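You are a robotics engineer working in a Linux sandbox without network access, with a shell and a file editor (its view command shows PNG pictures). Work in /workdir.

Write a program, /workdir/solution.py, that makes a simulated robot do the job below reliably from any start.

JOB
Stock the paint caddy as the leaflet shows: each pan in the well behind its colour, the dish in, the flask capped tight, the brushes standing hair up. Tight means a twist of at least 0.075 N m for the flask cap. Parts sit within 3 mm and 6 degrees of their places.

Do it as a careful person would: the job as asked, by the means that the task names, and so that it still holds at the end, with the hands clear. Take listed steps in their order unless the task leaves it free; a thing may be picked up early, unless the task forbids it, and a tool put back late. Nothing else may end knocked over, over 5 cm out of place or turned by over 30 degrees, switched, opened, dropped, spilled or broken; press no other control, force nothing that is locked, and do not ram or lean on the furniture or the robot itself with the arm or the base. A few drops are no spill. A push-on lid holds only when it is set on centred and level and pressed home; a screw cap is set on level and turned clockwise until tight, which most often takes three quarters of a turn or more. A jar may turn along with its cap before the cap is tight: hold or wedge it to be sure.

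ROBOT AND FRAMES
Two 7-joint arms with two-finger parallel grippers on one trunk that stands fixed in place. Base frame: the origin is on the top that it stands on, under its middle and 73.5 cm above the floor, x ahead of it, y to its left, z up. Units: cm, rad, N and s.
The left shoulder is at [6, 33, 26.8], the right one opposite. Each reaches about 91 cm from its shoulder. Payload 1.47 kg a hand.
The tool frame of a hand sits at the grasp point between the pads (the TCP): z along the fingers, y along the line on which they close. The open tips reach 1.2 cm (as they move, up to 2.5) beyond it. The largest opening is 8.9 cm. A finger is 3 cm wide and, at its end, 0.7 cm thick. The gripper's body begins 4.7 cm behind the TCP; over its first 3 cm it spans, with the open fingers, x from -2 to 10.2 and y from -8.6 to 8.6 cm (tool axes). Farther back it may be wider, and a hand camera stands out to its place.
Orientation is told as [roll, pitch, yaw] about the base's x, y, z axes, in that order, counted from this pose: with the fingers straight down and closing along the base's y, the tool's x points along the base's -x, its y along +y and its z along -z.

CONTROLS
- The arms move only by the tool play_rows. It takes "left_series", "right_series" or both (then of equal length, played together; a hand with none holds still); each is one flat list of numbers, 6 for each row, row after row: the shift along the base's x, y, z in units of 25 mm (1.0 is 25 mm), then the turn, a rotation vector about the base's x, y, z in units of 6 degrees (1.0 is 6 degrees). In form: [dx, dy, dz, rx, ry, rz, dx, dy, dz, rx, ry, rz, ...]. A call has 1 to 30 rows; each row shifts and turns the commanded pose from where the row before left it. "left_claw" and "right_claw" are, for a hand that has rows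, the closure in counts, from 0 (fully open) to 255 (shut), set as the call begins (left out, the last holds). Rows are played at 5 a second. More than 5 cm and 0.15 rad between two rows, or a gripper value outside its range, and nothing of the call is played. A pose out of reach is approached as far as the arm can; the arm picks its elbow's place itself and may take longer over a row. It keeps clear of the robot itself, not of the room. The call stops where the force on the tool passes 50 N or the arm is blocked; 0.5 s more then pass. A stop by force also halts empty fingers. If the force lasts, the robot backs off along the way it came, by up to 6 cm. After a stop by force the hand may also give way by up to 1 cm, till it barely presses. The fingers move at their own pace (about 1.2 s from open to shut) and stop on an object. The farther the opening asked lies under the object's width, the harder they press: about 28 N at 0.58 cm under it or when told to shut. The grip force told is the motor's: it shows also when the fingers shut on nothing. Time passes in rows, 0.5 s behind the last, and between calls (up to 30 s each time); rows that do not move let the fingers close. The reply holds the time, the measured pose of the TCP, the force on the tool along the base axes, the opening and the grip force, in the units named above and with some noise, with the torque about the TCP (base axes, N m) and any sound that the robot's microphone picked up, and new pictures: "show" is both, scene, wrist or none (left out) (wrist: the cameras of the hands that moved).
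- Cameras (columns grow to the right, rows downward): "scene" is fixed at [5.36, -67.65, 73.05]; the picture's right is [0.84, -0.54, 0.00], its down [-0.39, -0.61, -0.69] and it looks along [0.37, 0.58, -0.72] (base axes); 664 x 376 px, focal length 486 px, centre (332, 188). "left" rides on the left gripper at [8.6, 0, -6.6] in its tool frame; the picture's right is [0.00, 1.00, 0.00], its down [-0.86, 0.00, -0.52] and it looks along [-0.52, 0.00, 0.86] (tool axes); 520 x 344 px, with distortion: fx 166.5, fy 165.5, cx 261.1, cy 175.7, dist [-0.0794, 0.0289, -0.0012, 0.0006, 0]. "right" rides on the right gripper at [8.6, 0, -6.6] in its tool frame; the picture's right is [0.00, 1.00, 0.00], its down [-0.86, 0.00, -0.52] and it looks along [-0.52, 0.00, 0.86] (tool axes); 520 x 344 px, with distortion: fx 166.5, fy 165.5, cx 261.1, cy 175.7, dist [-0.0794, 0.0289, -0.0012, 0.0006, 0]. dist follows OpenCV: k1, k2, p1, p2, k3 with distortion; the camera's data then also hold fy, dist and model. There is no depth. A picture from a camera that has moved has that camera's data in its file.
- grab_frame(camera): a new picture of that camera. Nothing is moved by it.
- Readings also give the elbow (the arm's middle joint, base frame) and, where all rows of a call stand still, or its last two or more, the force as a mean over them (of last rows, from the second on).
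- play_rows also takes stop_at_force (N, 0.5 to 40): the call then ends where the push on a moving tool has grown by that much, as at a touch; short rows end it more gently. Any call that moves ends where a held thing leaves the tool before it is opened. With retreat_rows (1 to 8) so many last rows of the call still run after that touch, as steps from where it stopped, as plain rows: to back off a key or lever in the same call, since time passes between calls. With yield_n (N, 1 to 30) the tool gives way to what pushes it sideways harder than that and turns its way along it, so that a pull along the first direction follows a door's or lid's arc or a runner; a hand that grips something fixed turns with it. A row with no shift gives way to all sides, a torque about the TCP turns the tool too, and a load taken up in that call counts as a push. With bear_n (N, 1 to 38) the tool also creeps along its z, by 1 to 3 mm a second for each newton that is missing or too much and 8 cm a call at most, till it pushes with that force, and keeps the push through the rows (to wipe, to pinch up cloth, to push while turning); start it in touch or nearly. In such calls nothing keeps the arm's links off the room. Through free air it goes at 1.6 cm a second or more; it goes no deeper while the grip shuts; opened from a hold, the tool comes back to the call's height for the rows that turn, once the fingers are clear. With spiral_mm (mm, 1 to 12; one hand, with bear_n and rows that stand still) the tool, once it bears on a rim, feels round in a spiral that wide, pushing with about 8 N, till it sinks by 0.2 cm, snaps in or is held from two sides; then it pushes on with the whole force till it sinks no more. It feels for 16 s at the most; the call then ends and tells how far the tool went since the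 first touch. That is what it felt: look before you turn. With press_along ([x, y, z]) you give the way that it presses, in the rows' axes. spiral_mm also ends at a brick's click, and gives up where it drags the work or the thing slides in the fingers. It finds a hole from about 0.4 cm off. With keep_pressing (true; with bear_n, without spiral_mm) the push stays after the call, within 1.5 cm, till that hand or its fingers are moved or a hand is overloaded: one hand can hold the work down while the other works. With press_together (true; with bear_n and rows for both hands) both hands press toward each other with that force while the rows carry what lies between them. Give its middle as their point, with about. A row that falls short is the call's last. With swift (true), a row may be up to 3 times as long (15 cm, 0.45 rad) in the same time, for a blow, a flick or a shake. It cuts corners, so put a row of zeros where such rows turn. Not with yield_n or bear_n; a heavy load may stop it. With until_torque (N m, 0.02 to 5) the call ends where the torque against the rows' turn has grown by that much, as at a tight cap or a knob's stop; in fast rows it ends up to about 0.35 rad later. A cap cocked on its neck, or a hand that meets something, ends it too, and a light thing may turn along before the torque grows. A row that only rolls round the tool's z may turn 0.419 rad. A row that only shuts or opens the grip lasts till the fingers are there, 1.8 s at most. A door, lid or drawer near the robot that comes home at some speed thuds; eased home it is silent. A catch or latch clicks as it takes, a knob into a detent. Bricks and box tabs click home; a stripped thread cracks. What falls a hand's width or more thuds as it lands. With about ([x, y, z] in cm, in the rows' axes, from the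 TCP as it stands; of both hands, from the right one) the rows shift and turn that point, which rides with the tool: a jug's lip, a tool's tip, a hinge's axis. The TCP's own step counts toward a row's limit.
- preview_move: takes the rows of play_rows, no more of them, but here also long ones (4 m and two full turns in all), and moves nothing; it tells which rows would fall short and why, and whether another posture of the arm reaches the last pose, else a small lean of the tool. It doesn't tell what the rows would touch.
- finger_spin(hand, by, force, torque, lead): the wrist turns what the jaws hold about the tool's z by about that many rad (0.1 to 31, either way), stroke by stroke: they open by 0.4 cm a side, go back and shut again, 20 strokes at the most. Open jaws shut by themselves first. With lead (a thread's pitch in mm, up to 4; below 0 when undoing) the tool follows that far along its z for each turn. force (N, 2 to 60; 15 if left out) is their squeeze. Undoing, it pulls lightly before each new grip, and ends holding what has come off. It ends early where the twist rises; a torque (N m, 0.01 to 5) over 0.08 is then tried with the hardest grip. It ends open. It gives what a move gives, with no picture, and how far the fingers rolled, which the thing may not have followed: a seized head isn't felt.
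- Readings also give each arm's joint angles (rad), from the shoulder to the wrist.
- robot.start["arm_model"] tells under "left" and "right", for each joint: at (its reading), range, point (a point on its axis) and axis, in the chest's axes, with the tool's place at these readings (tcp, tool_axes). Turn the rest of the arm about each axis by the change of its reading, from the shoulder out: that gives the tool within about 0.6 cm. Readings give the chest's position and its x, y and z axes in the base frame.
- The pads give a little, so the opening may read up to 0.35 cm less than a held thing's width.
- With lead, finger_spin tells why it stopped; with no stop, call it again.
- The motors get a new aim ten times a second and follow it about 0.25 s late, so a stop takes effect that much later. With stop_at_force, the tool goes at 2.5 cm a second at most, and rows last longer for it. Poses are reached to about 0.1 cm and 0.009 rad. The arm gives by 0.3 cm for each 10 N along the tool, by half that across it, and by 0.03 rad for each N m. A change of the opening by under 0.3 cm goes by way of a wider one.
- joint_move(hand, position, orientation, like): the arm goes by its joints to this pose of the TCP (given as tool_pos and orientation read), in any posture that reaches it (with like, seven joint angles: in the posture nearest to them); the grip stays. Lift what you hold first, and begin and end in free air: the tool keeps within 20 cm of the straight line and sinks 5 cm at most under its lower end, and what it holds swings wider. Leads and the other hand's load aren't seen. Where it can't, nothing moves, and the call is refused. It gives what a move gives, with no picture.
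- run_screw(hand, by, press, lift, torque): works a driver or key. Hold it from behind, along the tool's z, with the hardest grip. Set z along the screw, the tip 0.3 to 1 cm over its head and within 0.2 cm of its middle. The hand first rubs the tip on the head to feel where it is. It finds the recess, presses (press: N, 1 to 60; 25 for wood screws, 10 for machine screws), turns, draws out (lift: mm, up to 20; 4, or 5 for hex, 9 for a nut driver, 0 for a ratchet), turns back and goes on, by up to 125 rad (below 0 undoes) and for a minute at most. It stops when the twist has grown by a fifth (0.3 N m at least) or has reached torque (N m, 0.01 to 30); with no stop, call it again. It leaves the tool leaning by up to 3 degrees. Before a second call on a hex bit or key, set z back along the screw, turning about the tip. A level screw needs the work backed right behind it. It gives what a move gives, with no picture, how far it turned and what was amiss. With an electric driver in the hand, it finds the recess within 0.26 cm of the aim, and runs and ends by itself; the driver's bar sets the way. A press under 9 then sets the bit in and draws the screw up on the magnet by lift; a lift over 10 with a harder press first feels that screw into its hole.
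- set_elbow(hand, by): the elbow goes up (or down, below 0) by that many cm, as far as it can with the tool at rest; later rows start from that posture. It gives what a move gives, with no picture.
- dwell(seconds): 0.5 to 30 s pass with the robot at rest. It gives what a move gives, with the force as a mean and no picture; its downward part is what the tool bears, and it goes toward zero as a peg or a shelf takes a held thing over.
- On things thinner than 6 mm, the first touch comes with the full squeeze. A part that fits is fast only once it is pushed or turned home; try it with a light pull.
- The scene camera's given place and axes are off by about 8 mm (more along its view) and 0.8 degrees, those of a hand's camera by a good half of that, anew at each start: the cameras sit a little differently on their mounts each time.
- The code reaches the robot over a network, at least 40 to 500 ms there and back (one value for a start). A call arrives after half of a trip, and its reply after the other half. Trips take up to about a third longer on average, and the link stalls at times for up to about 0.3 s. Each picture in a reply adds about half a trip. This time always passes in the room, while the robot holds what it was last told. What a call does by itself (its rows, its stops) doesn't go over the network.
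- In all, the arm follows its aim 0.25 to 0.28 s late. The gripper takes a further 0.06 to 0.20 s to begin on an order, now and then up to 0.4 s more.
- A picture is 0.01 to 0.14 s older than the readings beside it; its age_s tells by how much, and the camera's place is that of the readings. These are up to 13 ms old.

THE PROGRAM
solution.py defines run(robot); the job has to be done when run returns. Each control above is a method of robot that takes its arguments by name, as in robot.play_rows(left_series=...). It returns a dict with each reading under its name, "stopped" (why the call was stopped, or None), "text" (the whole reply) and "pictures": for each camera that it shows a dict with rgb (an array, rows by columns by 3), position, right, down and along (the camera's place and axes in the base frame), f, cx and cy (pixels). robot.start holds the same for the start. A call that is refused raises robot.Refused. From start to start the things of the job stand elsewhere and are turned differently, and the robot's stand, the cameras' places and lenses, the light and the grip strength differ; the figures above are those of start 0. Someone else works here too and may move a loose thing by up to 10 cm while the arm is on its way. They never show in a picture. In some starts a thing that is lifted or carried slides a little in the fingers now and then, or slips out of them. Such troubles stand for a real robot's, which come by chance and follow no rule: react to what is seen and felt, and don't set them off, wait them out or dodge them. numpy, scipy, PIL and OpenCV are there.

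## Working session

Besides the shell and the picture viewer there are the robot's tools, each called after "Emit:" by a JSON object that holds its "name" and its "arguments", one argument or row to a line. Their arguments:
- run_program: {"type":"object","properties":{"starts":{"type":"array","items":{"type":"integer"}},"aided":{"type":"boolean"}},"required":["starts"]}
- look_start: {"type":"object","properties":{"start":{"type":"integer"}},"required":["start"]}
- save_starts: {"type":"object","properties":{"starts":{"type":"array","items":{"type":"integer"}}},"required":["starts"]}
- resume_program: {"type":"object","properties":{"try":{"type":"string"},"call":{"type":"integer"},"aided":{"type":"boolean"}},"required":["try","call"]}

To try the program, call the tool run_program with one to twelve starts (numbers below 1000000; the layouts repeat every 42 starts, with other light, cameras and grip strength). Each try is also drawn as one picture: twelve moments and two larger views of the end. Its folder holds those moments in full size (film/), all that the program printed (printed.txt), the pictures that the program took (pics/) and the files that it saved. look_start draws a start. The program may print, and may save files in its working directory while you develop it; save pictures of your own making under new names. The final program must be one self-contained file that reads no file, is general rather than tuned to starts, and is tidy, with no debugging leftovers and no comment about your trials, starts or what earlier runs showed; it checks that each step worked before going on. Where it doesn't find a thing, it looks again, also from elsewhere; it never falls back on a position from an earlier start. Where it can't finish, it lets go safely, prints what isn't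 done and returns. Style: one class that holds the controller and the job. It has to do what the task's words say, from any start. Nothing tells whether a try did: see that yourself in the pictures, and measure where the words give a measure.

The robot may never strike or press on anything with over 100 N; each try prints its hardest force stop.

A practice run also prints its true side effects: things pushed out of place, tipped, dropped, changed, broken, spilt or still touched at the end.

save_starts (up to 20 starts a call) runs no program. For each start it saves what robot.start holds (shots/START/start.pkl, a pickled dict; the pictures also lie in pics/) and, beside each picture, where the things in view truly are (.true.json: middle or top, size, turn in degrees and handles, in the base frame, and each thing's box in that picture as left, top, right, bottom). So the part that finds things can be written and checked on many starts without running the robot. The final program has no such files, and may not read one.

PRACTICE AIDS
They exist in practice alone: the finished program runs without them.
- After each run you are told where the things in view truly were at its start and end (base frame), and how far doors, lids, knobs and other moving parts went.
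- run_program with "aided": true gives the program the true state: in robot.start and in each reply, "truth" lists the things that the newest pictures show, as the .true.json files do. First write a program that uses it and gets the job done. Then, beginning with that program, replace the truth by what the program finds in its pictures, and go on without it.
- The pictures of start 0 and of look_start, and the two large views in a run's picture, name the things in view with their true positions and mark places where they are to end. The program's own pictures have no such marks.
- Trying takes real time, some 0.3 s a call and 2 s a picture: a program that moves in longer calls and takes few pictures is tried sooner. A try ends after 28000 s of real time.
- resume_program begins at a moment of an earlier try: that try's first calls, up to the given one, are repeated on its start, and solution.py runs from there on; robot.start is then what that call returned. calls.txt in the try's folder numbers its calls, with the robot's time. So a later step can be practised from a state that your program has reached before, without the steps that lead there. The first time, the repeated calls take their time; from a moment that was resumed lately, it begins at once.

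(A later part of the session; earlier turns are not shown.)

```bash
cd /workdir && cat src/40_ctrl.py src/50_see.py
```

```text
# ---------------------------------------------------------------- the controller and the job

class CaddyStocker:
    """The controller of both arms, and the job."""

    def __init__(self, robot):
        self.robot, self.readings = robot, robot.start
        chest = frame(robot.start["chest position"], np.transpose(robot.start["chest axes"]))
        self.arms = {hand: SimpleNamespace(
            chest=chest, base=apply(chest, model["point"][0])[:2], side=np.sign(model["axis"][0][2]),
            points=np.array(model["point"]), axes=model["axis"] / length(model["axis"])[:, None],
            angles=np.array(model["at"]), limits=np.array(model["range"]),
            tool=frame(model["tcp"], np.transpose(model["tool_axes"])),
            mount=np.zeros(6), aim=self.tool(hand), settled=1, load=None, hold=None)
            for hand, model in robot.start["arm_model"].items()}
        self.things, self.caddy, self.leaflets = list_things(), None, []
        self.table_points, self.unreachable = [], []

    # ------------------------------------------------------------ moving

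    def tool(self, hand):
        roll, pitch, yaw = self.readings[hand + "_orientation"]
        return frame(self.readings[hand + "_tool_pos"], turn(yaw, pitch, roll) @ FINGERS_DOWN)

    def opening(self, hand):
        return self.readings[hand + "_gripper_width"]

    def stance(self, hand):
        return stance_of(self.arms[hand].aim)

    def polar(self, hand, stance):
        """A stance counted about the arm's base."""
        offset = stance[:2] - self.arms[hand].base
        return np.r_[length(offset), heading(offset), stance[2:4], (stance[4] - heading(offset)) % (2 * np.pi)]

    def from_polar(self, hand, polar):
        radius, bearing, z, pitch, yaw = polar
        return np.r_[self.arms[hand].base + radius * turn(bearing)[:2, 0], z, pitch, bearing + yaw]

    def rows(self, hand, stances):
        """The rows that take the commanded pose through these stances, as one flat list."""
        poses = [self.arms[hand].aim] + [tool_frame(stance) for stance in stances]
        return [float(value) for before, after in zip(poses, poses[1:]) for value in np.r_[
            (after - before)[:3, 3] / 2.5, np.degrees(spin_of(after[:3, :3] @ before[:3, :3].T)) / 6]]

    def take_reply(self, hand, reply, aim=None):
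        """Note the readings and follow the commanded pose, which restarts at the tool after a call cut short."""
        self.readings, arm = reply, self.arms[hand]
        tool, whole = self.tool(hand), aim is not None and not reply["stopped"]
        if whole:
            shift, spin = (tool - aim)[:3, 3], spin_of(tool[:3, :3] @ aim[:3, :3].T)
            whole = length(shift) < 0.5 and length(spin) < 0.03
        arm.settled = min(arm.settled + 1, 5) if whole else 1
        arm.aim = frame(aim[:3, 3] + shift / arm.settled, spun(spin / arm.settled) @ aim[:3, :3]) if whole else tool
        return whole

    def move(self, hand, stances, opening=None, step=3.0, **options):
        """Move straight through the stances; tells whether the hand got to the last one."""
        way = subdivide([self.stance(hand), *stances], step, 0.13)
        if opening is not None:
            options[hand + "_claw"] = int(np.clip(round((FULL_OPENING - opening) / OPENING_PER_COUNT), 0, 255))
        for first in range(0, len(way), 24):
            part = way[first:first + 24]
            reply = self.robot.play_rows(**{hand + "_series": self.rows(hand, part)}, **options)
            if not self.take_reply(hand, reply, tool_frame(part[-1])):
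                return False
        return True

    def grip(self, hand, opening):
        claw = int(np.clip(round((FULL_OPENING - opening) / OPENING_PER_COUNT), 0, 255))
        self.readings = self.robot.play_rows(**{hand + "_series": [0.0] * 12, hand + "_claw": claw})

    def holding(self, hand, width):
        return max(width - 0.45, width / 3) < self.opening(hand) < width + 0.25

    def obstacles(self, without=None):
        """Shapes and poses of all that is known to be in the way; the caddy may be all but touched from above."""
        fixed = [(COLUMN, frame((*arm.base, 0))) for arm in self.arms.values()] + [(POLE, frame((2, 0, 0)))]
        caddy = [] if self.caddy is None else [(CADDY, self.caddy @ frame((0, 0, -0.2)))]
        return (fixed + caddy + [(LEAFLET, pose) for pose in self.leaflets]
                + [(thing.shape, thing.pose) for thing in self.things if thing.pose is not None and thing is not without])

    def gap(self, pose, shape, without=None):
        """How much room a shape has at a pose."""
        corners = apply(pose, shape.corners)
        gap = corners[:, 2].min() + 0.2
        for other, other_pose in self.obstacles(without):
            bounds = apply(other_pose, other.corners)
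            if (bounds.min(0) < corners.max(0) + 3).all() and (corners.min(0) < bounds.max(0) + 3).all() and gap > 0:
                gap = min(gap, gap_between(shape, pose, other, other_pose))
        return gap

    def way_up(self, hand, stance, height):
        """The way from a stance up to a height and out to where the elbow can stand upright, and that posture."""
        rise = max(height - stance[2], 0)
        top = backed(stance, rise / np.cos(stance[3])) if abs(stance[3]) < 0.7 else raised(stance, rise)
        polar = self.polar(hand, top)
        for radius in np.arange(max(polar[0], 24), max(polar[0], 40) + 1, 2):
            gate = self.from_polar(hand, np.r_[radius, polar[1:]])
            angles = upright_posture(self.arms[hand], gate)
            if angles is not None:
                return [top, gate], angles
        return [top], None

    def swing_is_clear(self, hand, angles):
        """Whether the hand and its load have room while the joints turn to these angles."""
        arm, now = self.arms[hand], np.array(self.readings[hand + "_joint angles"])
        shapes = [(np.eye(4), hand_shape(round(self.opening(hand), 1)))] + ([(arm.hold, arm.load.shape)] if arm.load else [])
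        return all(self.gap(arm_chain(arm, now + share * (angles - now))[0] @ hold, shape) > 1.2
                   for share in np.linspace(0.1, 0.9, 13) for hold, shape in shapes)

    def travel(self, hand, target, opening=None):
        """Go up, across by the joints with the elbow upright, and down to the target."""
        for height in TRANSIT_HEIGHTS[hand] + np.arange(0, 19, 3):
            self.move(hand, self.way_up(hand, self.stance(hand), height)[0], opening)
            way, angles = self.way_up(hand, target, height)
            if angles is None:
                return False
            if self.swing_is_clear(hand, angles):
                break
        gate = way.pop()
        try:
            reply = self.robot.joint_move(hand=hand, position=gate[:3].tolist(), like=angles.tolist(),
                                          orientation=[0.0, float(gate[3]), float(wrap(gate[4]))])
        except self.robot.Refused:
            return False
        self.arms[hand].settled = 5
        if not self.take_reply(hand, reply, tool_frame(gate)) and reply["stopped"]:
            return False
        return length(gate - target) < 0.01 or self.move(hand, [*way, target])

    def park(self, hand):
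        return self.travel(hand, self.from_polar(hand, PARKS[hand]), FULL_OPENING)

    def reaches(self, hand, stance):
        """Whether the arm gets to a stance: by its model with the elbow upright, else by the robot's preview."""
        if any(other == hand and length((stance - failed)[:3]) < 3 and length(wrap((stance - failed)[3:])) < 0.1
               for other, failed in self.unreachable):
            return False
        way, angles = self.way_up(hand, stance, TRANSIT_HEIGHTS[hand])
        if angles is None:
            return False
        if upright_posture(self.arms[hand], stance) is not None:
            return True
        if self.polar(hand, stance)[0] > 32:
            return False
        out = self.way_up(hand, self.stance(hand), TRANSIT_HEIGHTS[hand])[0]
        across = np.linspace(self.polar(hand, out[-1]), self.polar(hand, way[-1]), 7)[1:-1]
        rows = self.rows(hand, [*out, *(self.from_polar(hand, polar) for polar in across), *way[::-1], stance])
        return "every row is in reach" in self.robot.preview_move(**{hand + "_series": rows})["text"]

    # ------------------------------------------------------------ seeing

    def look(self, hand):
        picture = self.robot.grab_frame(camera=hand)["pictures"][hand]
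        return make_view(picture, self.arms[hand].mount, self.opening(hand))

    def look_from(self, hand, polars):
        views = []
        for polar in polars:
            self.travel(hand, self.from_polar(hand, polar), FULL_OPENING)
            views.append(self.look(hand))
        return views

    def screens(self, without=None):
        """The hulls of the caddy and of the things, which may hide one another."""
        return placed_hulls(CADDY, self.caddy) + [
            hull for thing in self.things if thing.pose is not None and thing is not without
            for hull in placed_hulls(thing.shape, thing.pose)]

    def caddy_views(self, hand, lift=0.0):
        """Views of the caddy from four sides, at two slants."""
        radius, bearing = self.polar(hand, np.r_[self.caddy[:3, 3], 0, 0])[:2]
        polars = []
        for outward, across, z, pitch, yaw in ((3, -6, 14, 0, 4.8), (0, 0, 13, 0, 3.3), (1, 6, 12, 0.4, 1.7), (5, 0, 12, 0.45, 0.7)):
            reach = np.clip(radius + outward, 28, 52)
            polars.append((reach, bearing + across / reach, z + lift, pitch, yaw))
        return self.look_from(hand, polars)

    def calibrate(self, hand):
        """Fit the hand's camera and the caddy to the caddy's marks; returns the views, or None if they do not agree."""
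        views, caddy, mount = self.caddy_views(hand), self.caddy, np.zeros(6)
        for reach in (1.3, 0.6, 0.3):
            caddy, mount, agreeing = fit_caddy(views, caddy, reach, mount)
        if agreeing < 24:
            return None
        self.caddy, self.arms[hand].mount = caddy, mount
        return views

    def move_caddy(self, pose):
        for thing in self.things:
            if thing.done:
                thing.pose = pose @ inverse(self.caddy) @ thing.pose
        self.caddy = pose

    def track_caddy(self, view, screens):
        """Follow the caddy by its marks; tells whether it is still about where it was."""
        for reach in (0.4, 1.2):
            caddy, _, agreeing = fit_caddy([view], self.caddy, reach, screens=screens)
            if agreeing >= 5:
                self.move_caddy(caddy)
                return True
        return shape_score([view], CADDY, self.caddy, screens[1:])[0] > 0.25

    def find_things(self, views, things):
        """Place those of the things that the views show lying about."""
        ground, allowed = np.dstack([MAP_X, MAP_Y, 0 * MAP_X + 0.5]), np.ones(MAP_X.shape, bool)
        for shape, pose in self.obstacles()[:4 + len(self.leaflets)]:
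            (normals, offsets), = placed_hulls(shape, pose)
            allowed &= (ground @ normals.T - offsets).max(2) > 0
        for _, group in itertools.groupby(things, lambda thing: id(thing.shape)):
            group = list(group)
            found = identify(views, group, REST_HEIGHT if group[0].kind == "brush" else 0, allowed, self.caddy)
            for thing in group:
                thing.pose = found.get(thing.name)
                if thing.pose is not None:
                    self.table_points.append(thing.pose[:2, 3])

    def survey(self):
        """Find the caddy, calibrate both cameras on it and find the rest."""
        self.park("left")
        views = self.look_from("right", SURVEYS["right"])
        self.caddy = spot_caddy(views)
        close = self.calibrate("right")
        for view in views:
            remount(view, self.arms["right"].mount)
        self.leaflets = find_leaflets(views + close)
        self.park("right")
        views += close + self.calibrate("left") + self.look_from("left", SURVEYS["left"])
        self.park("left")
        self.leaflets = find_leaflets(views)
        self.find_things(views, self.things)

    def search(self, thing, attempt):
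        """Look over the table again for all that is not stocked yet."""
        hand = "right"
        views = self.look_from(hand, SURVEYS[hand])
        self.find_things(views, [other for other in self.things if not other.done and other.kind != "brush"])

    def find_again(self, view, thing):
        """The thing's pose in a view from close by, or None if it is no longer about where it was."""
        screens = self.screens(thing)
        shifts = np.array([(x, y, 0) for x in np.arange(-0.5, 0.6, 0.1) for y in np.arange(-0.5, 0.6, 0.1)])
        pose = refine([view], thing, scan_shape([view], thing.shape, [thing.pose], shifts, screens), screens)
        score = shape_score([view], thing.shape, pose, screens)[0]
        return pose if score > 0.27 and colour_miss([view], thing, pose, screens) < 0.5 else None

    def measure_hold(self, view, thing, hold):
        """Where the thing now sits between the jaws, in which it can slide and pivot."""
        def pose_of(values):
            return view.tool @ nudged(hold, thing.middle, np.array([values[0], 0, values[1], 0, values[2], 0]))

        return inverse(view.tool) @ fit_shape([view], thing.shape, pose_of, (0.2, 0.2, 0.1))

    def misplacement(self, views, thing, goal):
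        """The thing's pose near a goal, and how far any corner of it is from where it should be."""
        screens = self.screens(thing)
        pose = refine(views, thing, goal, screens, rise=0.15, lean=0.05)
        if shape_score(views, thing.shape, pose, screens)[0] < 0.25:
            return None, np.inf
        return pose, length(apply(pose, thing.shape.corners) - apply(goal, thing.shape.corners)).max()
```

```bash
cd /workdir && cat src/60_plan.py src/70_handle.py src/99_run.py tmp/rec.py tmp/dbg.py
```

```text
    # ------------------------------------------------------------ planning

    def grasps(self, thing, anyhow):
        """Ways to take hold of a thing as it lies; anyhow adds those that only do for shifting a pan."""
        middle, own_yaw = apply(thing.pose, thing.middle), heading(thing.pose[:3, 0])
        floor = apply(thing.pose, thing.shape.corners)[:, 2].min()

        def grasp(cost, point, pitch, yaw, width, lead, twist=0.0):
            stance = grasp_stance(point, pitch, yaw + twist, width, lead)
            hold = inverse(tool_frame(stance)) @ nudged(thing.pose, thing.middle, np.array([0, 0, 0, 0, 0, twist]))
            return [SimpleNamespace(cost=cost + extra, stance=stance, hold=hold, width=width,
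                                    opening=round(width + room + 2.8 * abs(twist), 1))
                    for room, extra in ((1.4, 0), (0.8, 0.3))]

        if thing.kind == "brush":
            yaw = heading(-thing.pose[:3, 2])
            return [way for pitch, along in itertools.product((-0.5, -0.35, -0.15), (6.5, 5.5)) for way in grasp(
                4 * (0.5 + pitch) + 0.3 * (6.5 - along), np.r_[apply(thing.pose, (0, 0, along))[:2], max(middle[2] - 0.95, 0.12)],
                pitch, yaw, thing.width, 1.5 * pitch)]
        pitches = (0, 0.3, -0.3, 0.45, -0.45, 0.6, -0.6)
        if anyhow:
            sides = [(quarter * np.pi / 2, 2.0 if quarter % 2 else 3.2, twist)
                     for quarter in range(4) for twist in ((0, 0.3, -0.3, 0.6, -0.6) if quarter % 2 else (0,))]
            return [way for pitch in pitches for yaw, width, twist in sides for way in grasp(
                2 * abs(pitch) + 2 * abs(twist), np.r_[middle[:2], floor + 0.25], pitch, own_yaw + yaw, width, 0, twist)]
        return [way for pitch in pitches[:1 if thing.kind == "cap" else None]
                for yaw in own_yaw + np.arange(0, 6.28, 2 * np.pi / min(thing.turns, 12))
                for way in grasp(4 * abs(pitch), np.r_[middle[:2], floor + thing.tips], pitch, yaw, thing.width, 2 * pitch)]

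    def strain(self, hand, stance, opening, thing):
        """A cost for standing there: cramped room and a wrist turned far count; infinite if it will not do."""
        gap, (_, _, _, pitch, yaw) = self.gap(tool_frame(stance), hand_shape(opening), thing), self.polar(hand, stance)
        if gap < 0.25:
            return np.inf
        return 1.5 * max(0.7 - gap, 0) + 0.03 * abs(yaw - np.pi) ** 2

    def settings(self, hand, thing, hold, width, goal, turns):
        """The stances, best first and with their costs, that bring a held thing to a goal."""
        ways = []
        for yaw in np.arange(turns) * 2 * np.pi / turns:
            stance = stance_of(goal @ frame(axes=turn(yaw)) @ inverse(hold))
            ways.append((self.strain(hand, stance, round(width + 1.0, 1), thing), stance))
        return sorted((way for way in ways if np.isfinite(way[0])), key=lambda way: way[0])

    def plan(self, thing, goal, turns, anyhow=False):
        """The hand and grasp with which a thing can best be both picked up and brought to a goal, or None."""
        ways, settings, verdicts = [], {}, {}
        for hand in HANDS:
            for grasp in self.grasps(thing, anyhow):
                cost = grasp.cost + self.strain(hand, grasp.stance, grasp.opening, thing)
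                cost += 3.0 * (hand != ("left" if thing.kind == "brush" else "right"))
                if np.isfinite(cost):
                    ways.append((cost, hand, grasp))

        def reaches(hand, stance):
            key = (hand, *np.round(tool_frame(stance), 1).ravel())
            if key not in verdicts:
                verdicts[key] = self.reaches(hand, stance)
            return verdicts[key]

        best = (np.inf, None)
        for cost, hand, grasp in sorted(ways, key=lambda way: way[0]):
            if cost < best[0] - 0.4 and reaches(hand, grasp.stance):
                for extra, stance in self.settings(hand, thing, grasp.hold, grasp.width, goal, turns):
                    if cost + extra < best[0] and reaches(hand, stance):
                        best = (cost + extra, (hand, grasp))
        return best[1]

    def free_spot(self):
        """A pose on the table, among the places where things stood, with the most room for a hand."""
        area = cv2.convexHull(np.float32(self.table_points))
        spots = [np.array([x, y]) for x in np.arange(16, 46, 1.5) for y in np.arange(-70, 20, 1.5)
                 if cv2.pointPolygonTest(area, (x, y), False) > 0]
        edges = np.vstack([apply(pose, shape.points)[:, :2] for shape, pose in self.obstacles()])

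        def merit(spot):
            radius = length(spot - self.arms["right"].base)
            inside = (abs(apply(inverse(self.caddy), np.r_[spot, 0])[:2]) < (13.5, 7.5)).all()
            return min(length(edges - spot).min(), 6) - 0.5 * max(24 - radius, 0) - 0.02 * radius - 99 * inside

        return frame((*max(spots, key=merit), 0))

    # ------------------------------------------------------------ handling

    def pick(self, hand, thing, grasp):
        """Look at the thing from close by, then take hold of it; tells whether it is held."""
        arm = self.arms[hand]
        if not self.travel(hand, backed(grasp.stance, 3.5), grasp.opening):
            self.unreachable.append((hand, grasp.stance))
            return False
        before, thing.pose = thing.pose, self.find_again(self.look(hand), thing)
        if thing.pose is None:
            return False
        stance = stance_of(thing.pose @ inverse(before) @ tool_frame(grasp.stance))
        if not self.move(hand, [backed(stance, 2.5), stance], stop_at_force=6):
            if not self.readings["stopped"] or "force" not in self.readings["stopped"]:
                self.unreachable.append((hand, grasp.stance))
            if length(self.tool(hand)[:3, 3] - stance[:3]) > 0.3:
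                self.move(hand, [backed(self.stance(hand), 3.5)])
                return False
        self.grip(hand, 0)
        if not self.holding(hand, grasp.width):
            self.grip(hand, grasp.opening)
            self.move(hand, [backed(self.stance(hand), 3.5)])
            thing.pose = None
            return False
        short = apply(inverse(self.tool(hand)), stance[:3]) * (1, 0, 1)
        arm.load, arm.hold, arm.width, thing.pose = thing, frame(short) @ grasp.hold, grasp.width, None
        return True

    def lower(self, hand, stance, depth):
        """Lower the load to a stance through a rim that is depth above it, feeling for the way in if need be."""
        self.move(hand, [raised(stance, depth + 0.4)])
        self.move(hand, [raised(stance, -0.3)], step=0.25, stop_at_force=3)
        if depth and self.tool(hand)[2, 3] > stance[2] + 0.2:
            self.take_reply(hand, self.robot.play_rows(**{hand + "_series": [0.0] * 12}, bear_n=8, spiral_mm=4,
                                                       press_along=[0, 0, -1]))
        return self.tool(hand)[2, 3] < stance[2] + max(0.3, depth / 2)

    def let_go(self, hand):
        arm = self.arms[hand]
        arm.load.pose, arm.load = self.tool(hand) @ arm.hold, None
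        self.grip(hand, arm.width + 1.0)
        self.move(hand, [backed(self.stance(hand), 3.5)])

    def put(self, hand, spot=None):
        """Bring the load into its seat, or to a spot on the table, and keep hold of it; tells whether it is there."""
        arm = self.arms[hand]
        thing, stance = arm.load, None
        depth, turns = (thing.rim - thing.seat[2, 3], thing.turns) if spot is None else (0, 12)

        def settings():
            goal = self.caddy @ thing.seat if spot is None else spot
            return [stance for _, stance in self.settings(hand, thing, arm.hold, arm.width, goal, turns)]

        for _ in range(5):
            if stance is None:
                stance = next((way for way in settings() if self.reaches(hand, way)), None)
                if stance is None:
                    return False
                arrived = self.travel(hand, raised(stance, depth + 1.5))
            else:
                arrived = self.move(hand, [raised(self.stance(hand), stance[2] + depth + 1.5 - self.stance(hand)[2]),
                                           raised(stance, depth + 1.5)])
            if not self.holding(hand, arm.width):
                arm.load = None
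                return False
            if not arrived:
                self.unreachable.append((hand, stance))
                stance = None
                continue
            view = self.look(hand)
            arm.hold = self.measure_hold(view, thing, arm.hold)
            if spot is None and not self.track_caddy(view, self.screens() + placed_hulls(thing.shape, view.tool @ arm.hold)):
                return False
            stance = min(settings(), key=lambda way: abs(wrap(way[4] - stance[4])), default=None)
            if stance is None or abs(wrap(stance[4] - self.stance(hand)[4])) > 0.5:
                stance = None
            elif self.lower(hand, stance, depth):
                return True
        return False

    def tighten(self, hand):
        """Screw the held cap down until it takes the twist."""
        for _ in range(3):
            reply = self.robot.finger_spin(hand=hand, by=9.0, torque=0.11, lead=3.0)
            self.take_reply(hand, reply)
            if reply["stopped"]:
                return True
        return False

    def stock(self, thing):
        """Bring one thing to its seat, trying again after what goes wrong on the way."""
        for attempt in range(8):
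            if thing.pose is None:
                self.search(thing, attempt)
                if thing.pose is None:
                    continue
            spot, way = None, self.plan(thing, self.caddy @ thing.seat, thing.turns)
            if way is None and thing.kind == "pan":
                spot = self.free_spot()
                way = self.plan(thing, spot, 12, anyhow=True)
            if way is None:
                return False
            hand = way[0]
            for other in HANDS:
                if other != hand and length(self.stance(other)[:3] - self.from_polar(other, PARKS[other])[:3]) > 2:
                    self.park(other)
            if not self.pick(hand, thing, way[1]):
                continue
            seated = self.put(hand, spot) and spot is None
            if self.arms[hand].load is None:
                continue
            if seated and thing.kind == "cap":
                self.tighten(hand)
            self.let_go(hand)
            if seated:
                turned = wrap(heading(thing.pose[:3, 0]) - heading(self.caddy[:3, 0]), 2 * np.pi / thing.turns)
                goal = slid(self.caddy @ thing.seat, (0, 0, heading(thing.pose[:3, 0]) - heading(self.caddy[:3, 0]) - turned))
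                pose, off = self.misplacement([self.look(hand)], thing, goal)
                thing.pose, thing.done = goal, True
                return True
        return False

    def work(self):
        self.survey()
        for thing in self.things:
            if not self.stock(thing):
                print(f"Not done: the {thing.name} is not in its place.")
        for hand in HANDS:
            self.park(hand)


def run(robot):
    CaddyStocker(robot).work()

class _Rec:
    """development only: records every call"""
    def __init__(s,r):
        import pickle; s.pk=pickle; s.n=0; s.truth=None; s.refused=None; s.last=None
        s.r=r; s.start=r.start; s.Refused=r.Refused; s.f=open('log.pkl','wb'); s.pk.dump(('start',{},r.start),s.f)
    def __getattr__(s,n):
        def call(**k):
            s.refused=None
            try: o=getattr(s.r,n)(**k)
            except s.Refused as e: s.refused=str(e); print('   REFUSED',n,e); raise
            s.n+=1; s.last=(n,k); s.pk.dump((n,k,o),s.f); s.f.flush()
            if n=='grab_frame': s.truth=o.get('truth')
            return o
        return call


def run(robot):
    import pickle,traceback,time
    np.set_printoptions(suppress=True,precision=2,linewidth=250)
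    robot=_Rec(robot); c=CaddyStocker(robot); ev=open('ev.pkl','wb'); last={}
    def P(*a): print('[%d %.0fs]'%(robot.n,c.readings['t']),*a)
    def pp(p): return None if p is None else (p[:3,3],round(float(np.degrees(heading(p[:,0]))),1),'tilt',round(float(np.degrees(np.arccos(min(1,p[2,2])))),1))
    def tr(name):
        T=robot.truth or []; key=name.replace(' pan',' paint pan')
        return [(t['centre'],t['yaw'],t['tilt']) for t in T if t['name'].endswith(key)]
    def hook(name,fn):
        old=getattr(c,name)
        def new(*a,**k):
            t=time.process_time(); r=old(*a,**k); last['dt']=time.process_time()-t
            try: fn(r,*a,**k)
            except Exception: traceback.print_exc()
            return r
        setattr(c,name,new)
    def dump(*a): pickle.dump((robot.n,)+a,ev); ev.flush()
    hook('calibrate',lambda r,h:(P('calib',h,r is not None,pp(c.caddy),c.arms[h].mount.round(3).tolist()),dump('calib',h,c.caddy,c.arms[h].mount)))
    hook('find_things',lambda r,v,th,*a,**k:(P('found; missing',[t.name for t in th if t.pose is None],'leaflets',[pp(p)[:2] for p in c.leaflets],'dt %.1f'%last['dt']),dump('things',{t.name:t.pose for t in c.things},c.leaflets)))
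    hook('plan',lambda r,t,*a,**k:P('PLAN',t.name,k,None if r is None else (r[0],c.polar(r[0],r[1].stance),r[1].opening),'dt %.1f'%last['dt']))
    hook('travel',lambda r,h,t,*a:None if r else P('  travel FAILED',h,t,c.stance(h),c.readings['stopped'],robot.refused))
    def fa(r,v,t):
        p=t.pose if r is None else r; sc=c.screens(t)
        P('  again',t.name,'ok' if r is not None else 'LOST',apply(p,t.middle),'d',(p-t.pose)[:2,3],'sc %.2f miss %.2f'%(shape_score([v],t.shape,p,sc)[0],colour_miss([v],t,p,sc)),tr(t.name)); dump('again',t.name,t.pose,r)
    hook('find_again',fa)
    hook('pick',lambda r,h,t,g:P('  pick',r,'w',c.opening(h),'' if r else c.readings['stopped']))
    def mh(r,v,t,h0):
        d=apply(r,t.middle)-apply(h0,t.middle); a=spin_of(r[:3,:3]@h0[:3,:3].T)[1]
        P('  hold d',d[[0,2]],'%.1f deg'%np.degrees(a),'sc %.2f'%shape_score([v],t.shape,v.tool@r)[0],apply(v.tool@r,t.middle),tr(t.name)); dump('hold',t.name,h0,r)
    hook('measure_hold',mh)
    hook('track_caddy',lambda r,*a:(P('  caddy',r,pp(c.caddy)[:2]) if not r or length((c.caddy-last.get('cad',c.caddy))[:2,3])>.08 else None,last.update(cad=c.caddy)))
    hook('lower',lambda r,h,s,d:P('  lower',r,'err',c.tool(h)[:3,3]-s[:3],'pitch %.2f'%s[3],'spiral' if 'spiral_mm' in robot.last[1] else '',(c.readings['stopped'] or '')[32:90]))
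    hook('put',lambda r,h,*a:None if r else P('  put FAILED w',c.opening(h),c.readings['stopped']))
    def mp(r,v,t,g):
        P('  placed',t.name,'off %.2f'%r[1],None if r[0] is None else (apply(r[0],t.middle)-apply(g,t.middle),'sc %.2f'%shape_score(v,t.shape,r[0],c.screens(t))[0]),'goal',apply(g,t.middle),tr(t.name)); dump('placed',t.name,g,r)
    hook('misplacement',mp)
    hook('tighten',lambda r,h:P('  tighten',r,c.readings['text'].replace('\n',' | ')))
    try: c.work()
    except Exception: traceback.print_exc(); P('CRASH')
    P('END', 'done',sum(t.done for t in c.things)); print('.\n'*3)
```

```bash
cd /workdir && cat src/20_vision.py src/25_caddy.py src/30_search.py; cat tmp/off.py
```

```text
# ---------------------------------------------------------------- pictures

def project(view, points):
    """Pixel places of points; those behind the camera or far beside it land outside the picture."""
    local = (points - view.pose[:3, 3]) @ view.pose[:3, :3]
    depth = np.maximum(local[..., 2], 1e-3)
    x, y = np.clip(local[..., 0] / depth, -4, 4), np.clip(local[..., 1] / depth, -4, 4)
    k1, k2, p1, p2, k3 = view.dist
    square = x * x + y * y
    gain = 1 + square * (k1 + square * (k2 + square * k3))
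    bent = np.stack([x * gain + 2 * p1 * x * y + p2 * (square + 2 * x * x),
                     y * gain + 2 * p2 * x * y + p1 * (square + 2 * y * y)], -1)
    return bent * view.focal + view.centre


def sample(image, pixels):
    """Interpolated values of an image at an array of pixel places; zero outside."""
    flat = np.clip(pixels.reshape(-1, 2), -9, 9999).astype(np.float32)
    padded = np.pad(flat, ((0, 1024 - len(flat) % 1024), (0, 0))).reshape(-1, 1024, 2)
    values = cv2.remap(image, padded, None, cv2.INTER_LINEAR)
    return values.reshape(-1, *image.shape[2:])[:len(flat)].reshape(pixels.shape[:-1] + image.shape[2:])


def make_view(picture, mount, opening):
    """A hand camera's picture with its corrected pose, its edge strengths and the hand masked out."""
    axes = Rotation.from_matrix(np.array([picture[key] for key in ("right", "down", "along")]).T).as_matrix()
    view = SimpleNamespace(told=frame(picture["position"], axes), rgb=picture["rgb"].astype(np.float32),
                           focal=np.array([picture["f"], picture.get("fy", picture["f"])]),
                           centre=np.array([picture["cx"], picture["cy"]]),
                           dist=np.array(picture.get("dist", np.zeros(5)), float))
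    view.tool = view.told @ inverse(CAMERA_ON_TOOL)
    remount(view, mount)
    fine = cv2.resize(np.log(view.rgb + 25), None, fx=2, fy=2, interpolation=cv2.INTER_CUBIC)
    fine = cv2.GaussianBlur(fine, (0, 0), 0.8)
    across, down = (cv2.Sobel(fine, cv2.CV_32F, dx, 1 - dx, scale=0.25) for dx in (1, 0))
    view.edges = np.dstack([(a * b).mean(2) for a, b in ((across, across), (across, down), (down, down))])
    view.free = np.zeros(view.rgb.shape[:2], np.float32)
    view.free[3:-3, 3:-3] = 1
    hand = hand_shape(round(opening, 1))
    view.screens = placed_hulls(hand, view.tool)[:-2]
    for piece in hand.piece_corners[:-2]:
        corners = cv2.convexHull(project(view, apply(view.tool, piece)).astype(np.float32))
        cv2.fillConvexPoly(view.free, np.round(corners).astype(np.int32), 0)
    view.table = table_colour(view)
    return view


def remount(view, mount):
    view.pose = view.told @ frame(mount[:3], spun(mount[3:]))


def edge_strength(view, pixels, normals):
    """Size of the colour gradient along the normals, and across them."""
    tensor = sample(view.edges, 2 * pixels + 0.5)
    nx, ny = normals[..., 0], normals[..., 1]
    square = tensor[..., 0] * nx * nx + 2 * tensor[..., 1] * nx * ny + tensor[..., 2] * ny * ny
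    return np.sqrt(np.maximum(square, 0)), np.sqrt(np.maximum(tensor[..., 0] + tensor[..., 2] - square, 0))


def in_sight(view, points, screens=()):
    """Which of the points lie in the picture and behind neither the hand nor one of the screens."""
    pixels = project(view, points)
    shown = ((pixels > 3) & (pixels < np.subtract(view.free.shape[::-1], 4))).all(1)
    for hull in (*view.screens, *screens):
        shown[shown] = ~hidden_by(hull, points[shown], view.pose[:3, 3])
    return shown


def visible_edges(view, shape, pose, screens=()):
    """Edge points of a shape that the view shows, their normals in the picture, and the share in sight."""
    eye = apply(inverse(pose), view.pose[:3, 3])
    front_a, front_b = (((eye - shape.points) * face).sum(1) > 0 for face in (shape.face_a, shape.face_b))
    index = np.flatnonzero(np.where(shape.soft, front_a ^ front_b, front_a | front_b))
    for number, hull in enumerate(shape.hulls):
        index = index[(shape.piece[index] == number) | ~hidden_by(hull, shape.points[index], eye)]
    total, index = max(len(index), 1), index[in_sight(view, apply(pose, shape.points[index]), screens)]
    start, end = (project(view, apply(pose, shape.points[index] + by * shape.along[index])) for by in (0, 0.02))
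    return shape.points[index], (end - start)[:, ::-1] * (1, -1) / (length(end - start)[:, None] + 1e-9), len(index) / total


def edge_match(view, pixels, normals):
    """Near 1 where the picture has a clean edge across the normal, near 0 where it has none."""
    along, across = edge_strength(view, pixels, normals)
    return (along - across) / (along + across + 0.035)


def shape_score(views, shape, pose, screens=()):
    """How well a shape's edges lie on edges of the pictures, and the largest share that one of them shows."""
    matches, shares = [np.zeros(4)], [0.0]
    for view in views:
        points, normals, share = visible_edges(view, shape, pose, screens)
        matches.append(edge_match(view, project(view, apply(pose, points)), normals))
        shares.append(share)
    return float(np.concatenate(matches).mean()), max(shares)


def scan_shape(views, shape, poses, shifts, screens=()):
    """The best of all the poses, each tried at all the shifts."""
    best = (-np.inf, poses[0])
    for pose in poses:
        total, count = np.zeros(len(shifts)), 8
        for view in views:
            points, normals, _ = visible_edges(view, shape, pose, screens)
            total += edge_match(view, project(view, apply(pose, points) + shifts[:, None]), normals).sum(1)
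            count += len(points)
        if total.max() / count > best[0]:
            best = (total.max() / count, frame(shifts[total.argmax()]) @ pose)
    return best[1]


def fit_shape(views, shape, pose_of, spreads, screens=()):
    """Slide a shape's edges onto those of the pictures.

    pose_of turns parameters into a pose; they start at zero and are believed to within their spreads.
    """
    spreads = np.array(spreads, float)
    values = np.zeros(len(spreads))
    for reach in (2.0, 1.5, 1.0, 1.0):
        pose, offsets = pose_of(values), np.arange(-reach, reach + 0.01, 0.25)
        nudged = [pose_of(values + 1e-3 * unit) for unit in np.eye(len(values))]
        slopes, gaps, weights = [np.zeros((0, len(values)))], [np.zeros(0)], [np.zeros(0)]
        for view in views:
            points, normals, _ = visible_edges(view, shape, pose, screens)
            pixels, rows = project(view, apply(pose, points)), np.arange(len(points))
            profile, _ = edge_strength(view, pixels[:, None] + offsets[:, None] * normals[:, None], normals[:, None])
            crest = (profile[:, 1:-1] >= profile[:, :-2]) & (profile[:, 1:-1] > profile[:, 2:])
            peak = (crest * profile[:, 1:-1] * np.exp(-(offsets[1:-1] / reach) ** 2)).argmax(1)
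            before, top, after = (profile[rows, peak + i] for i in range(3))
            shift = np.clip(0.5 * (before - after) / np.minimum(before - 2 * top + after, -1e-9), -1, 1)
            gaps.append(offsets[peak + 1] + 0.25 * shift)
            weights.append(crest[rows, peak] * top ** 2 / (top ** 2 + 0.05 ** 2))
            slopes.append(np.stack([((project(view, apply(other, points)) - pixels) * normals).sum(1) / 1e-3
                                    for other in nudged], 1))
        slope, gap, weight, step = np.vstack(slopes), np.concatenate(gaps), np.concatenate(weights), 0 * values
        for _ in range(5):
            trust = weight / (1 + ((gap - slope @ step) / (0.4 * reach)) ** 2)
            step = np.linalg.solve(slope.T * trust @ slope + np.diag(spreads ** -2),
                                   slope.T * trust @ gap - values / spreads ** 2)
        values = values + step
    return pose_of(values)


def plane_patch(view, pose, half_x, half_y, step):
    """The picture laid flat on a patch of a frame's xy plane (rows along y), and where it is valid."""
    x, y = np.meshgrid(*(np.arange(-round(half / step), round(half / step) + 1) * step for half in (half_x, half_y)))
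    pixels = project(view, apply(pose, np.dstack([x, y, 0 * x])))
    return sample(view.rgb, pixels), sample(view.free, pixels) > 0.9


def paint_mark(image, x, y, kind, colour):
    """Draw one of the caddy's marks; x and y are the pixels' places counted from its middle."""
    if kind == "label":
        image[(abs(x) < 1.17) & (abs(y) < 0.67)] = (228, 224, 216)
        image[(abs(x / 0.97) ** 4 + abs(y / 0.47) ** 4) < 1] = PAINTS[colour]
    elif kind == "dot":
        image[np.hypot(x, y) < 0.5] = PAINTS[colour]
    else:
        image[np.hypot(x, y) < BRUSH_RADII[colour] + 0.05] = (65, 42, 20)


def find_marks(view, caddy, reach, screens=()):
    """Numbers and pixel places of the caddy's marks that the view shows within reach of where they should be."""
    step, numbers, pixels = 0.05, [], []
    margin = round(reach / step)
    x, y = np.meshgrid(*[np.arange(-40, 41) * step] * 2)
    for number, (kind, colour, place) in enumerate(MARKS):
        spot, (wide, high) = caddy @ frame(place), (25, 15) if kind == "label" else (16, 16)
        rim = apply(spot, np.c_[outline(wide * step, high * step), np.zeros(4)])
        if not in_sight(view, rim, screens).all():
            continue
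        drawing = np.full((81, 81, 3), WOOD_RGB, np.float32)
        paint_mark(drawing, x, y, kind, colour)
        blur = 0.8 * length(spot[:3, 3] - view.pose[:3, 3]) / view.focal[0] / step
        drawing = cv2.GaussianBlur(drawing, (0, 0), blur)[40 - high:41 + high, 40 - wide:41 + wide]
        patch, _ = plane_patch(view, spot, (wide + margin) * step, (high + margin) * step, step)
        match = cv2.matchTemplate(patch, drawing, cv2.TM_CCOEFF_NORMED)
        row, column = np.unravel_index(match.argmax(), match.shape)
        if match.max() > 0.78 and 0 < min(row, column) and max(row, column) < 2 * margin:
            fine = [0.5 * (a - c) / min(a - 2 * b + c, -1e-9)
                    for a, b, c in (match[row, column - 1:column + 2], match[row - 1:row + 2, column])]
            numbers.append(number)
            pixels.append(project(view, apply(spot, np.r_[(np.add((column, row), fine) - margin) * step, 0])))
    return np.array(numbers, int), np.array(pixels).reshape(-1, 2)


def fit_caddy(views, caddy, reach, mount=None, screens=()):
    """Fit the caddy to its marks, and with it the camera's mount if one is given.

    Returns the caddy's pose, the mount and the number of marks that agree with them.
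    """
    found = [find_marks(view, caddy, reach, screens) for view in views]

    def misses(values):
        for view in views if mount is not None else ():
            remount(view, values[3:])
        places = apply(slid(caddy, values), MARK_PLACES)
        return np.vstack([project(view, places[numbers]) - pixels for view, (numbers, pixels) in zip(views, found)])

    start = np.r_[np.zeros(3), [] if mount is None else mount]
    stiffness = np.array([0.1, 0.1, 8.0, 0.4, 0.4, 0.4, 20, 20, 20])[:len(start)]
    values = least_squares(lambda v: np.r_[misses(v).ravel(), v * stiffness], start, loss="soft_l1", f_scale=0.3).x
    return slid(caddy, values), values[3:], int((length(misses(values)) < 1.0).sum())


def tint(rgb):
    """Hue and saturation of colours as two numbers that do not depend on brightness."""
    level = np.log(np.asarray(rgb, np.float32) + 12)
    return np.stack([level[..., 0] - level[..., 2], level[..., 1] - (level[..., 0] + level[..., 2]) / 2], -1)


def spot_caddy(views):
    """Rough pose of the caddy, from the colours of its top."""
    step, middle = 0.4, frame((30, -15, CADDY_TOP))
    colours, weights = 0, 0
    for view in views:
        patch, valid = plane_patch(view, middle, 30, 50, step)
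        colours, weights = colours + (tint(patch) - tint(view.table)) * valid[..., None], weights + valid
    colours, valid = np.float32(colours / np.maximum(weights, 1)[..., None]), weights > 0
    x, y = np.meshgrid(*[np.arange(-44, 45) * step] * 2)
    best = (-np.inf, None)
    for yaw in np.radians(np.arange(0, 360, 4)):
        u, v = x * np.cos(yaw) + y * np.sin(yaw), y * np.cos(yaw) - x * np.sin(yaw)
        drawing = np.full((89, 89, 3), TABLE_RGB, np.float32)
        drawing[(abs(u) < 13.5) & (abs(v) < 7.5)] = WOOD_RGB
        for kind, colour, place in MARKS:
            paint_mark(drawing, u - place[0], v - place[1], kind, colour)
        model = cv2.GaussianBlur(tint(drawing) - tint(TABLE_RGB), (0, 0), 0.8)
        model -= ((abs(u) < 15.5) & (abs(v) < 9.5) & ((abs(u) > 13.5) | (abs(v) > 7.5)))[..., None] * np.float32([0.2, 0])
        gain = sum(cv2.filter2D(colours[..., i].clip(-1.2, 1.2), -1, model[..., i], borderType=cv2.BORDER_CONSTANT)
                   for i in range(2))
        gain -= 0.3 * cv2.filter2D(np.float32(valid), -1, (model ** 2).sum(2), borderType=cv2.BORDER_CONSTANT)
        row, column = np.unravel_index(gain.argmax(), gain.shape)
        if gain.max() > best[0]:
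            best = (gain.max(), frame((column * step, row * step - 65, 0), turn(yaw)))
    return best[1]


def table_colour(view):
    """The table's colour in a view: the commonest greyish one in front of the robot."""
    patch, valid = plane_patch(view, frame((28, -5, 0)), 20, 32, 0.7)
    colours = patch[valid & (length(tint(patch) - tint(TABLE_RGB)) < 0.22)]
    return np.median(colours, 0) if len(colours) > 50 else TABLE_RGB



# ---------------------------------------------------------------- searching the table

MAP_STEP, DIRECTIONS = 0.15, 12
MAP_X, MAP_Y = np.meshgrid(np.arange(0, 62, MAP_STEP), np.arange(-78, 40, MAP_STEP))


def edge_maps(views, height):
    """For each of the directions, how well the views agree on an edge at each place of a level plane."""
    angles = np.arange(DIRECTIONS)[:, None, None] * np.pi / DIRECTIONS
    total, weights = np.zeros((DIRECTIONS, *MAP_X.shape), np.float32), np.full(MAP_X.shape, 0.15, np.float32)
    for view in views:
        pixels = np.float32(project(view, np.dstack([MAP_X, MAP_Y, height + 0 * MAP_X])))
        shown = sample(view.free, pixels) > 0.9
        per_y, per_x = (slope[shown] for slope in np.gradient(pixels, axis=(0, 1)))
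        weight = np.minimum(abs(per_x[:, 0] * per_y[:, 1] - per_x[:, 1] * per_y[:, 0]), 1.5)
        weight *= (view.pose[2, 3] / length(np.c_[MAP_X[shown], MAP_Y[shown], 0 * weight] - view.pose[:3, 3])) ** 2
        tangents = np.float32(np.cos(angles)) * per_x + np.float32(np.sin(angles)) * per_y
        normals = tangents[..., ::-1] * np.float32([1, -1]) / (length(tangents)[..., None] + 1e-6)
        total[:, shown] += weight * edge_match(view, pixels[shown], normals)
        weights[shown] += weight
    return total / weights


def outline_peaks(maps, ring, yaws, allowed, count):
    """The places (x, y, yaw) at which an outline lies best on the edge maps."""
    flat, margin = solid(block(ring, 0, 0.1)), int(length(ring).max() / MAP_STEP) + 2
    points, sides = (values[flat.points[:, 2] == 0, :2] for values in (flat.points, flat.along))
    padded, (rows, columns) = np.pad(maps, ((0, 0), (margin, margin), (margin, margin))), MAP_X.shape
    best, best_yaw = np.zeros((2, rows, columns), np.float32)
    for yaw in yaws:
        cells = np.round(points @ turn(yaw)[:2, :2].T / MAP_STEP).astype(int) + margin
        directions = np.round((heading(sides.T) + yaw) * DIRECTIONS / np.pi).astype(int) % DIRECTIONS
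        score = sum(padded[k, i:i + rows, j:j + columns] for k, (j, i) in zip(directions, cells)) / len(points)
        best_yaw[score > best], best = yaw, np.maximum(best, score * allowed)
    peaks = np.argwhere((best == cv2.dilate(best, np.ones((13, 13)))) & (best > 0.12))
    peaks = sorted(map(tuple, peaks), key=lambda cell: -best[cell])[:count]
    return [(MAP_X[cell], MAP_Y[cell], best_yaw[cell]) for cell in peaks]


def find_leaflets(views):
    """Poses of the leaflets that lean at the back, found by the step to white along their feet."""
    step, rises, weights = 0.25, 0, 0.5
    for view in views:
        patch, valid = plane_patch(view, frame((53, -10, 0)), 16, 70, step)
        level = np.log(np.maximum(patch.mean(2), view.table.mean()) + 10)
        valid = valid[:, 4:] & valid[:, :-4] & (view.pose[0, 3] < 50)
        rises, weights = rises + (level[:, 4:] - level[:, :-4]).clip(-0.1, 0.35) * valid, weights + valid
    rise, leaflets = np.float32(rises / weights), []
    x, y = np.meshgrid(*[np.arange(-84, 85) * step] * 2)
    yaws = np.radians(np.arange(-24, 25, 1.5))
    lines = [np.float32(np.maximum(1 - abs(x * np.cos(yaw) + y * np.sin(yaw)) / step, 0) * (np.hypot(x, y) < 21))
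             for yaw in yaws]
    scores = np.array([cv2.filter2D(rise, -1, line / line.sum(), borderType=cv2.BORDER_CONSTANT) for line in lines])
    scores[:, :, :28] = 0
    while scores.max() > 0.12:
        number, row, column = np.unravel_index(scores.argmax(), scores.shape)
        leaflets.append(frame((37.5 + column * step, row * step - 80, 0), turn(yaws[number])))
        scores[:, max(row - 150, 0):row + 150] = 0
    return leaflets


def nearest_views(views, point, count=4):
    """The views that show a point from nearest by."""
    shown = [view for view in views if sample(view.free, project(view, point)[None])[0] > 0.9]
    return sorted(shown, key=lambda view: length(view.pose[:3, 3] - point))[:count]


def colour_traits(rgb, table):
    return np.r_[tint(rgb) - tint(table), 0.6 * np.log((np.mean(rgb) + 12) / (np.mean(table) + 12))]


def colour_miss(views, thing, pose, screens=()):
    """How far the colours at a pose are from the thing's own, which glare may have washed out."""
    misses = []
    for points, colour in thing.patches:
        seen, points = [], apply(pose, points)
        for view in views:
            shown = in_sight(view, points, screens)
            if shown.mean() > 0.3:
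                seen.append(colour_traits(np.median(sample(view.rgb, project(view, points[shown])), 0), view.table))
        options = [colour_traits(np.add(colour, glare), TABLE_RGB + glare / 2) for glare in (-15, 0, 15, 35)]
        if seen:
            misses.append(length(np.median(seen, 0) - options).min())
    return np.mean(misses) if misses else 9.0


def refine(views, thing, pose, screens=(), rise=1e-3, lean=1e-3):
    """A thing's pose fitted to the views; rise and lean tell how unsure its height and its tilt are."""
    return fit_shape(views, thing.shape, lambda values: nudged(pose, thing.middle, values),
                     (0.5, 0.5, rise, lean, lean, 0.2), screens)


def candidates(views, thing, floor, allowed):
    """Poses at which something shaped like the thing lies on a level floor, each with its score and views."""
    brush, found = thing.kind == "brush", []
    ring, height = (outline(5.75, thing.width / 2), thing.width / 2) if brush else thing.shape.top
    yaws = np.arange(0, np.pi, 0.04) if brush else np.arange(0, 2 * np.pi / thing.turns - 1e-6, np.pi / DIRECTIONS)
    count = 20 if thing.kind in ("pan", "brush") else 4
    for x, y, yaw in outline_peaks(edge_maps(views, floor + height), ring, yaws, allowed, count):
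        near = nearest_views(views, np.array([x, y, floor]))
        pose = frame((x, y, floor), turn(yaw))
        if brush:
            poses = [pose @ frame((0, 0, height), turn(half, np.pi / 2)) @ frame((0, 0, -5.75)) for half in (0, np.pi)]
            pose = min((scan_shape(near, thing.shape, [one], np.arange(-3, 3.1, 0.15)[:, None] * one[:3, 2])
                        for one in poses), key=lambda one: colour_miss(near, thing, one))
        if len(near) > 1 and (not brush or colour_miss(near, thing, pose) < 0.5):
            pose = refine(near, thing, pose, rise=0.3 if brush else 1e-3)
            found.append((pose, shape_score(near, thing.shape, pose)[0], near))
    return found


def identify(views, things, floor, allowed, caddy):
    """Poses, by name, of those of the things that lie on a level floor; they all have one shape."""
    found = candidates(views, things[0], floor, allowed)
    costs = np.full((len(things), len(found) + len(things)), -0.02)
    for (i, thing), (j, (pose, score, near)) in itertools.product(enumerate(things), enumerate(found)):
        remoteness = max(length(pose[:2, 3] - caddy[:2, 3]) - 40, 0)
        costs[i, j] = 0.7 * colour_miss(near, thing, pose) - score + 0.01 * remoteness + 0.15
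    return {things[i].name: found[j][0] for i, j in zip(*linear_sum_assignment(costs)) if j < len(found)}
import sys,pickle,glob,json; sys.path.insert(0,'/workdir/tmp')
from sol_core import *
np.set_printoptions(suppress=True,precision=3,linewidth=200)
def load(run):
    f=open(glob.glob(f'/workdir/runs/{run}*')[0]+'/log.pkl','rb'); L=[]
    while True:
        try: L.append(pickle.load(f))
        except Exception: return L
def views_of(L,mounts=None):
    V=[]; rd=L[0][2]
    for i,(n,k,o) in enumerate(L):
        if 'left_tool_pos' in o: rd=o
        if n=='grab_frame':
            h=k['camera']; v=make_view(o['pictures'][h],np.zeros(6) if mounts is None else mounts[h],rd[h+'_gripper_width']); v.hand=h; v.n=i; v.truth=o.get('truth'); v.w=rd[h+'_gripper_width']; V.append(v)
    return V
def crop(v,P,items=(),size=(90,70),k=5,gain=None):
    c=project(v,np.array(P,float)); c=np.round(c)
    im=cv2.getRectSubPix(v.rgb,size,tuple(c)); im=cv2.resize(im,None,fx=k,fy=k,interpolation=cv2.INTER_CUBIC)
    im=np.clip(im*(gain or 1),0,255).astype(np.uint8)[:,:,::-1].copy()
    for shape,pose in items:
        pts,_,_=visible_edges(v,shape,pose)
        for u in (project(v,apply(pose,pts))-c+(np.array(size)-1)/2+.5)*k-.5: cv2.circle(im,tuple(np.round(u).astype(int).tolist()),1,(0,255,0),-1)
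    im=im[::-1,::-1].copy(); cv2.putText(im,str(v.n),(3,14),0,.5,(0,255,255)); return im
def mont(ims,cols,out='/workdir/tmp/a.png'):
    ims=list(ims)
    while len(ims)%cols: ims.append(ims[0]*0)
    cv2.imwrite(out,np.vstack([np.hstack(ims[i:i+cols]) for i in range(0,len(ims),cols)]))
def sc(items,mk):
    t=[]
    for v,pose in items:
        p,n,_=visible_edges(v,mk,pose); a,b=edge_strength(v,project(v,apply(pose,p)),n); t.append(a/(a+.15))
    return np.concatenate(t).mean()
def fitd(groups,mk,d0,s=.05,n=900,z=0):
    "groups: [(views,(x,y,yaw))]"
    k=len(groups)*3
    def poses(x): return [frame((x[3*i],x[3*i+1],z),turn(x[3*i+2])) for i in range(len(groups))]
    def f(x): return -sc([(v,P) for (vs,_),P in zip(groups,poses(x)) for v in vs],mk(*x[k:]))
    x=np.r_[np.concatenate([g[1] for g in groups]),d0]; best=f(x); rng=np.random.default_rng(0)
    for it in range(n):
        y=x.copy(); i=rng.integers(len(x),size=2); y[i]+=rng.normal(size=2)*s*(1-it/n/1.1)*np.where((i%3==2)&(i<k),.3,1); v=f(y)
        if v<best: best,x=v,y
    print(x,best); return mk(*x[k:]),poses(x)
def truth(s):
    T={}
    for f in sorted(glob.glob(f'/workdir/shots/{s%42}/pics/*.true.json')):
        d=json.load(open(f)); d=d if isinstance(d,list) else d.get('things',d)
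        for t in d: T[t['name']]=t
    return T
def loadrun(r,s):
    d=f'/workdir/runs/{r}_start{s}'; L=load(f'{r}_start{s}/'[:-1]+'') if 0 else None
    f=open(d+'/log.pkl','rb'); L=[]
    while True:
        try: L.append(pickle.load(f))
        except Exception: break
    return L,d
```

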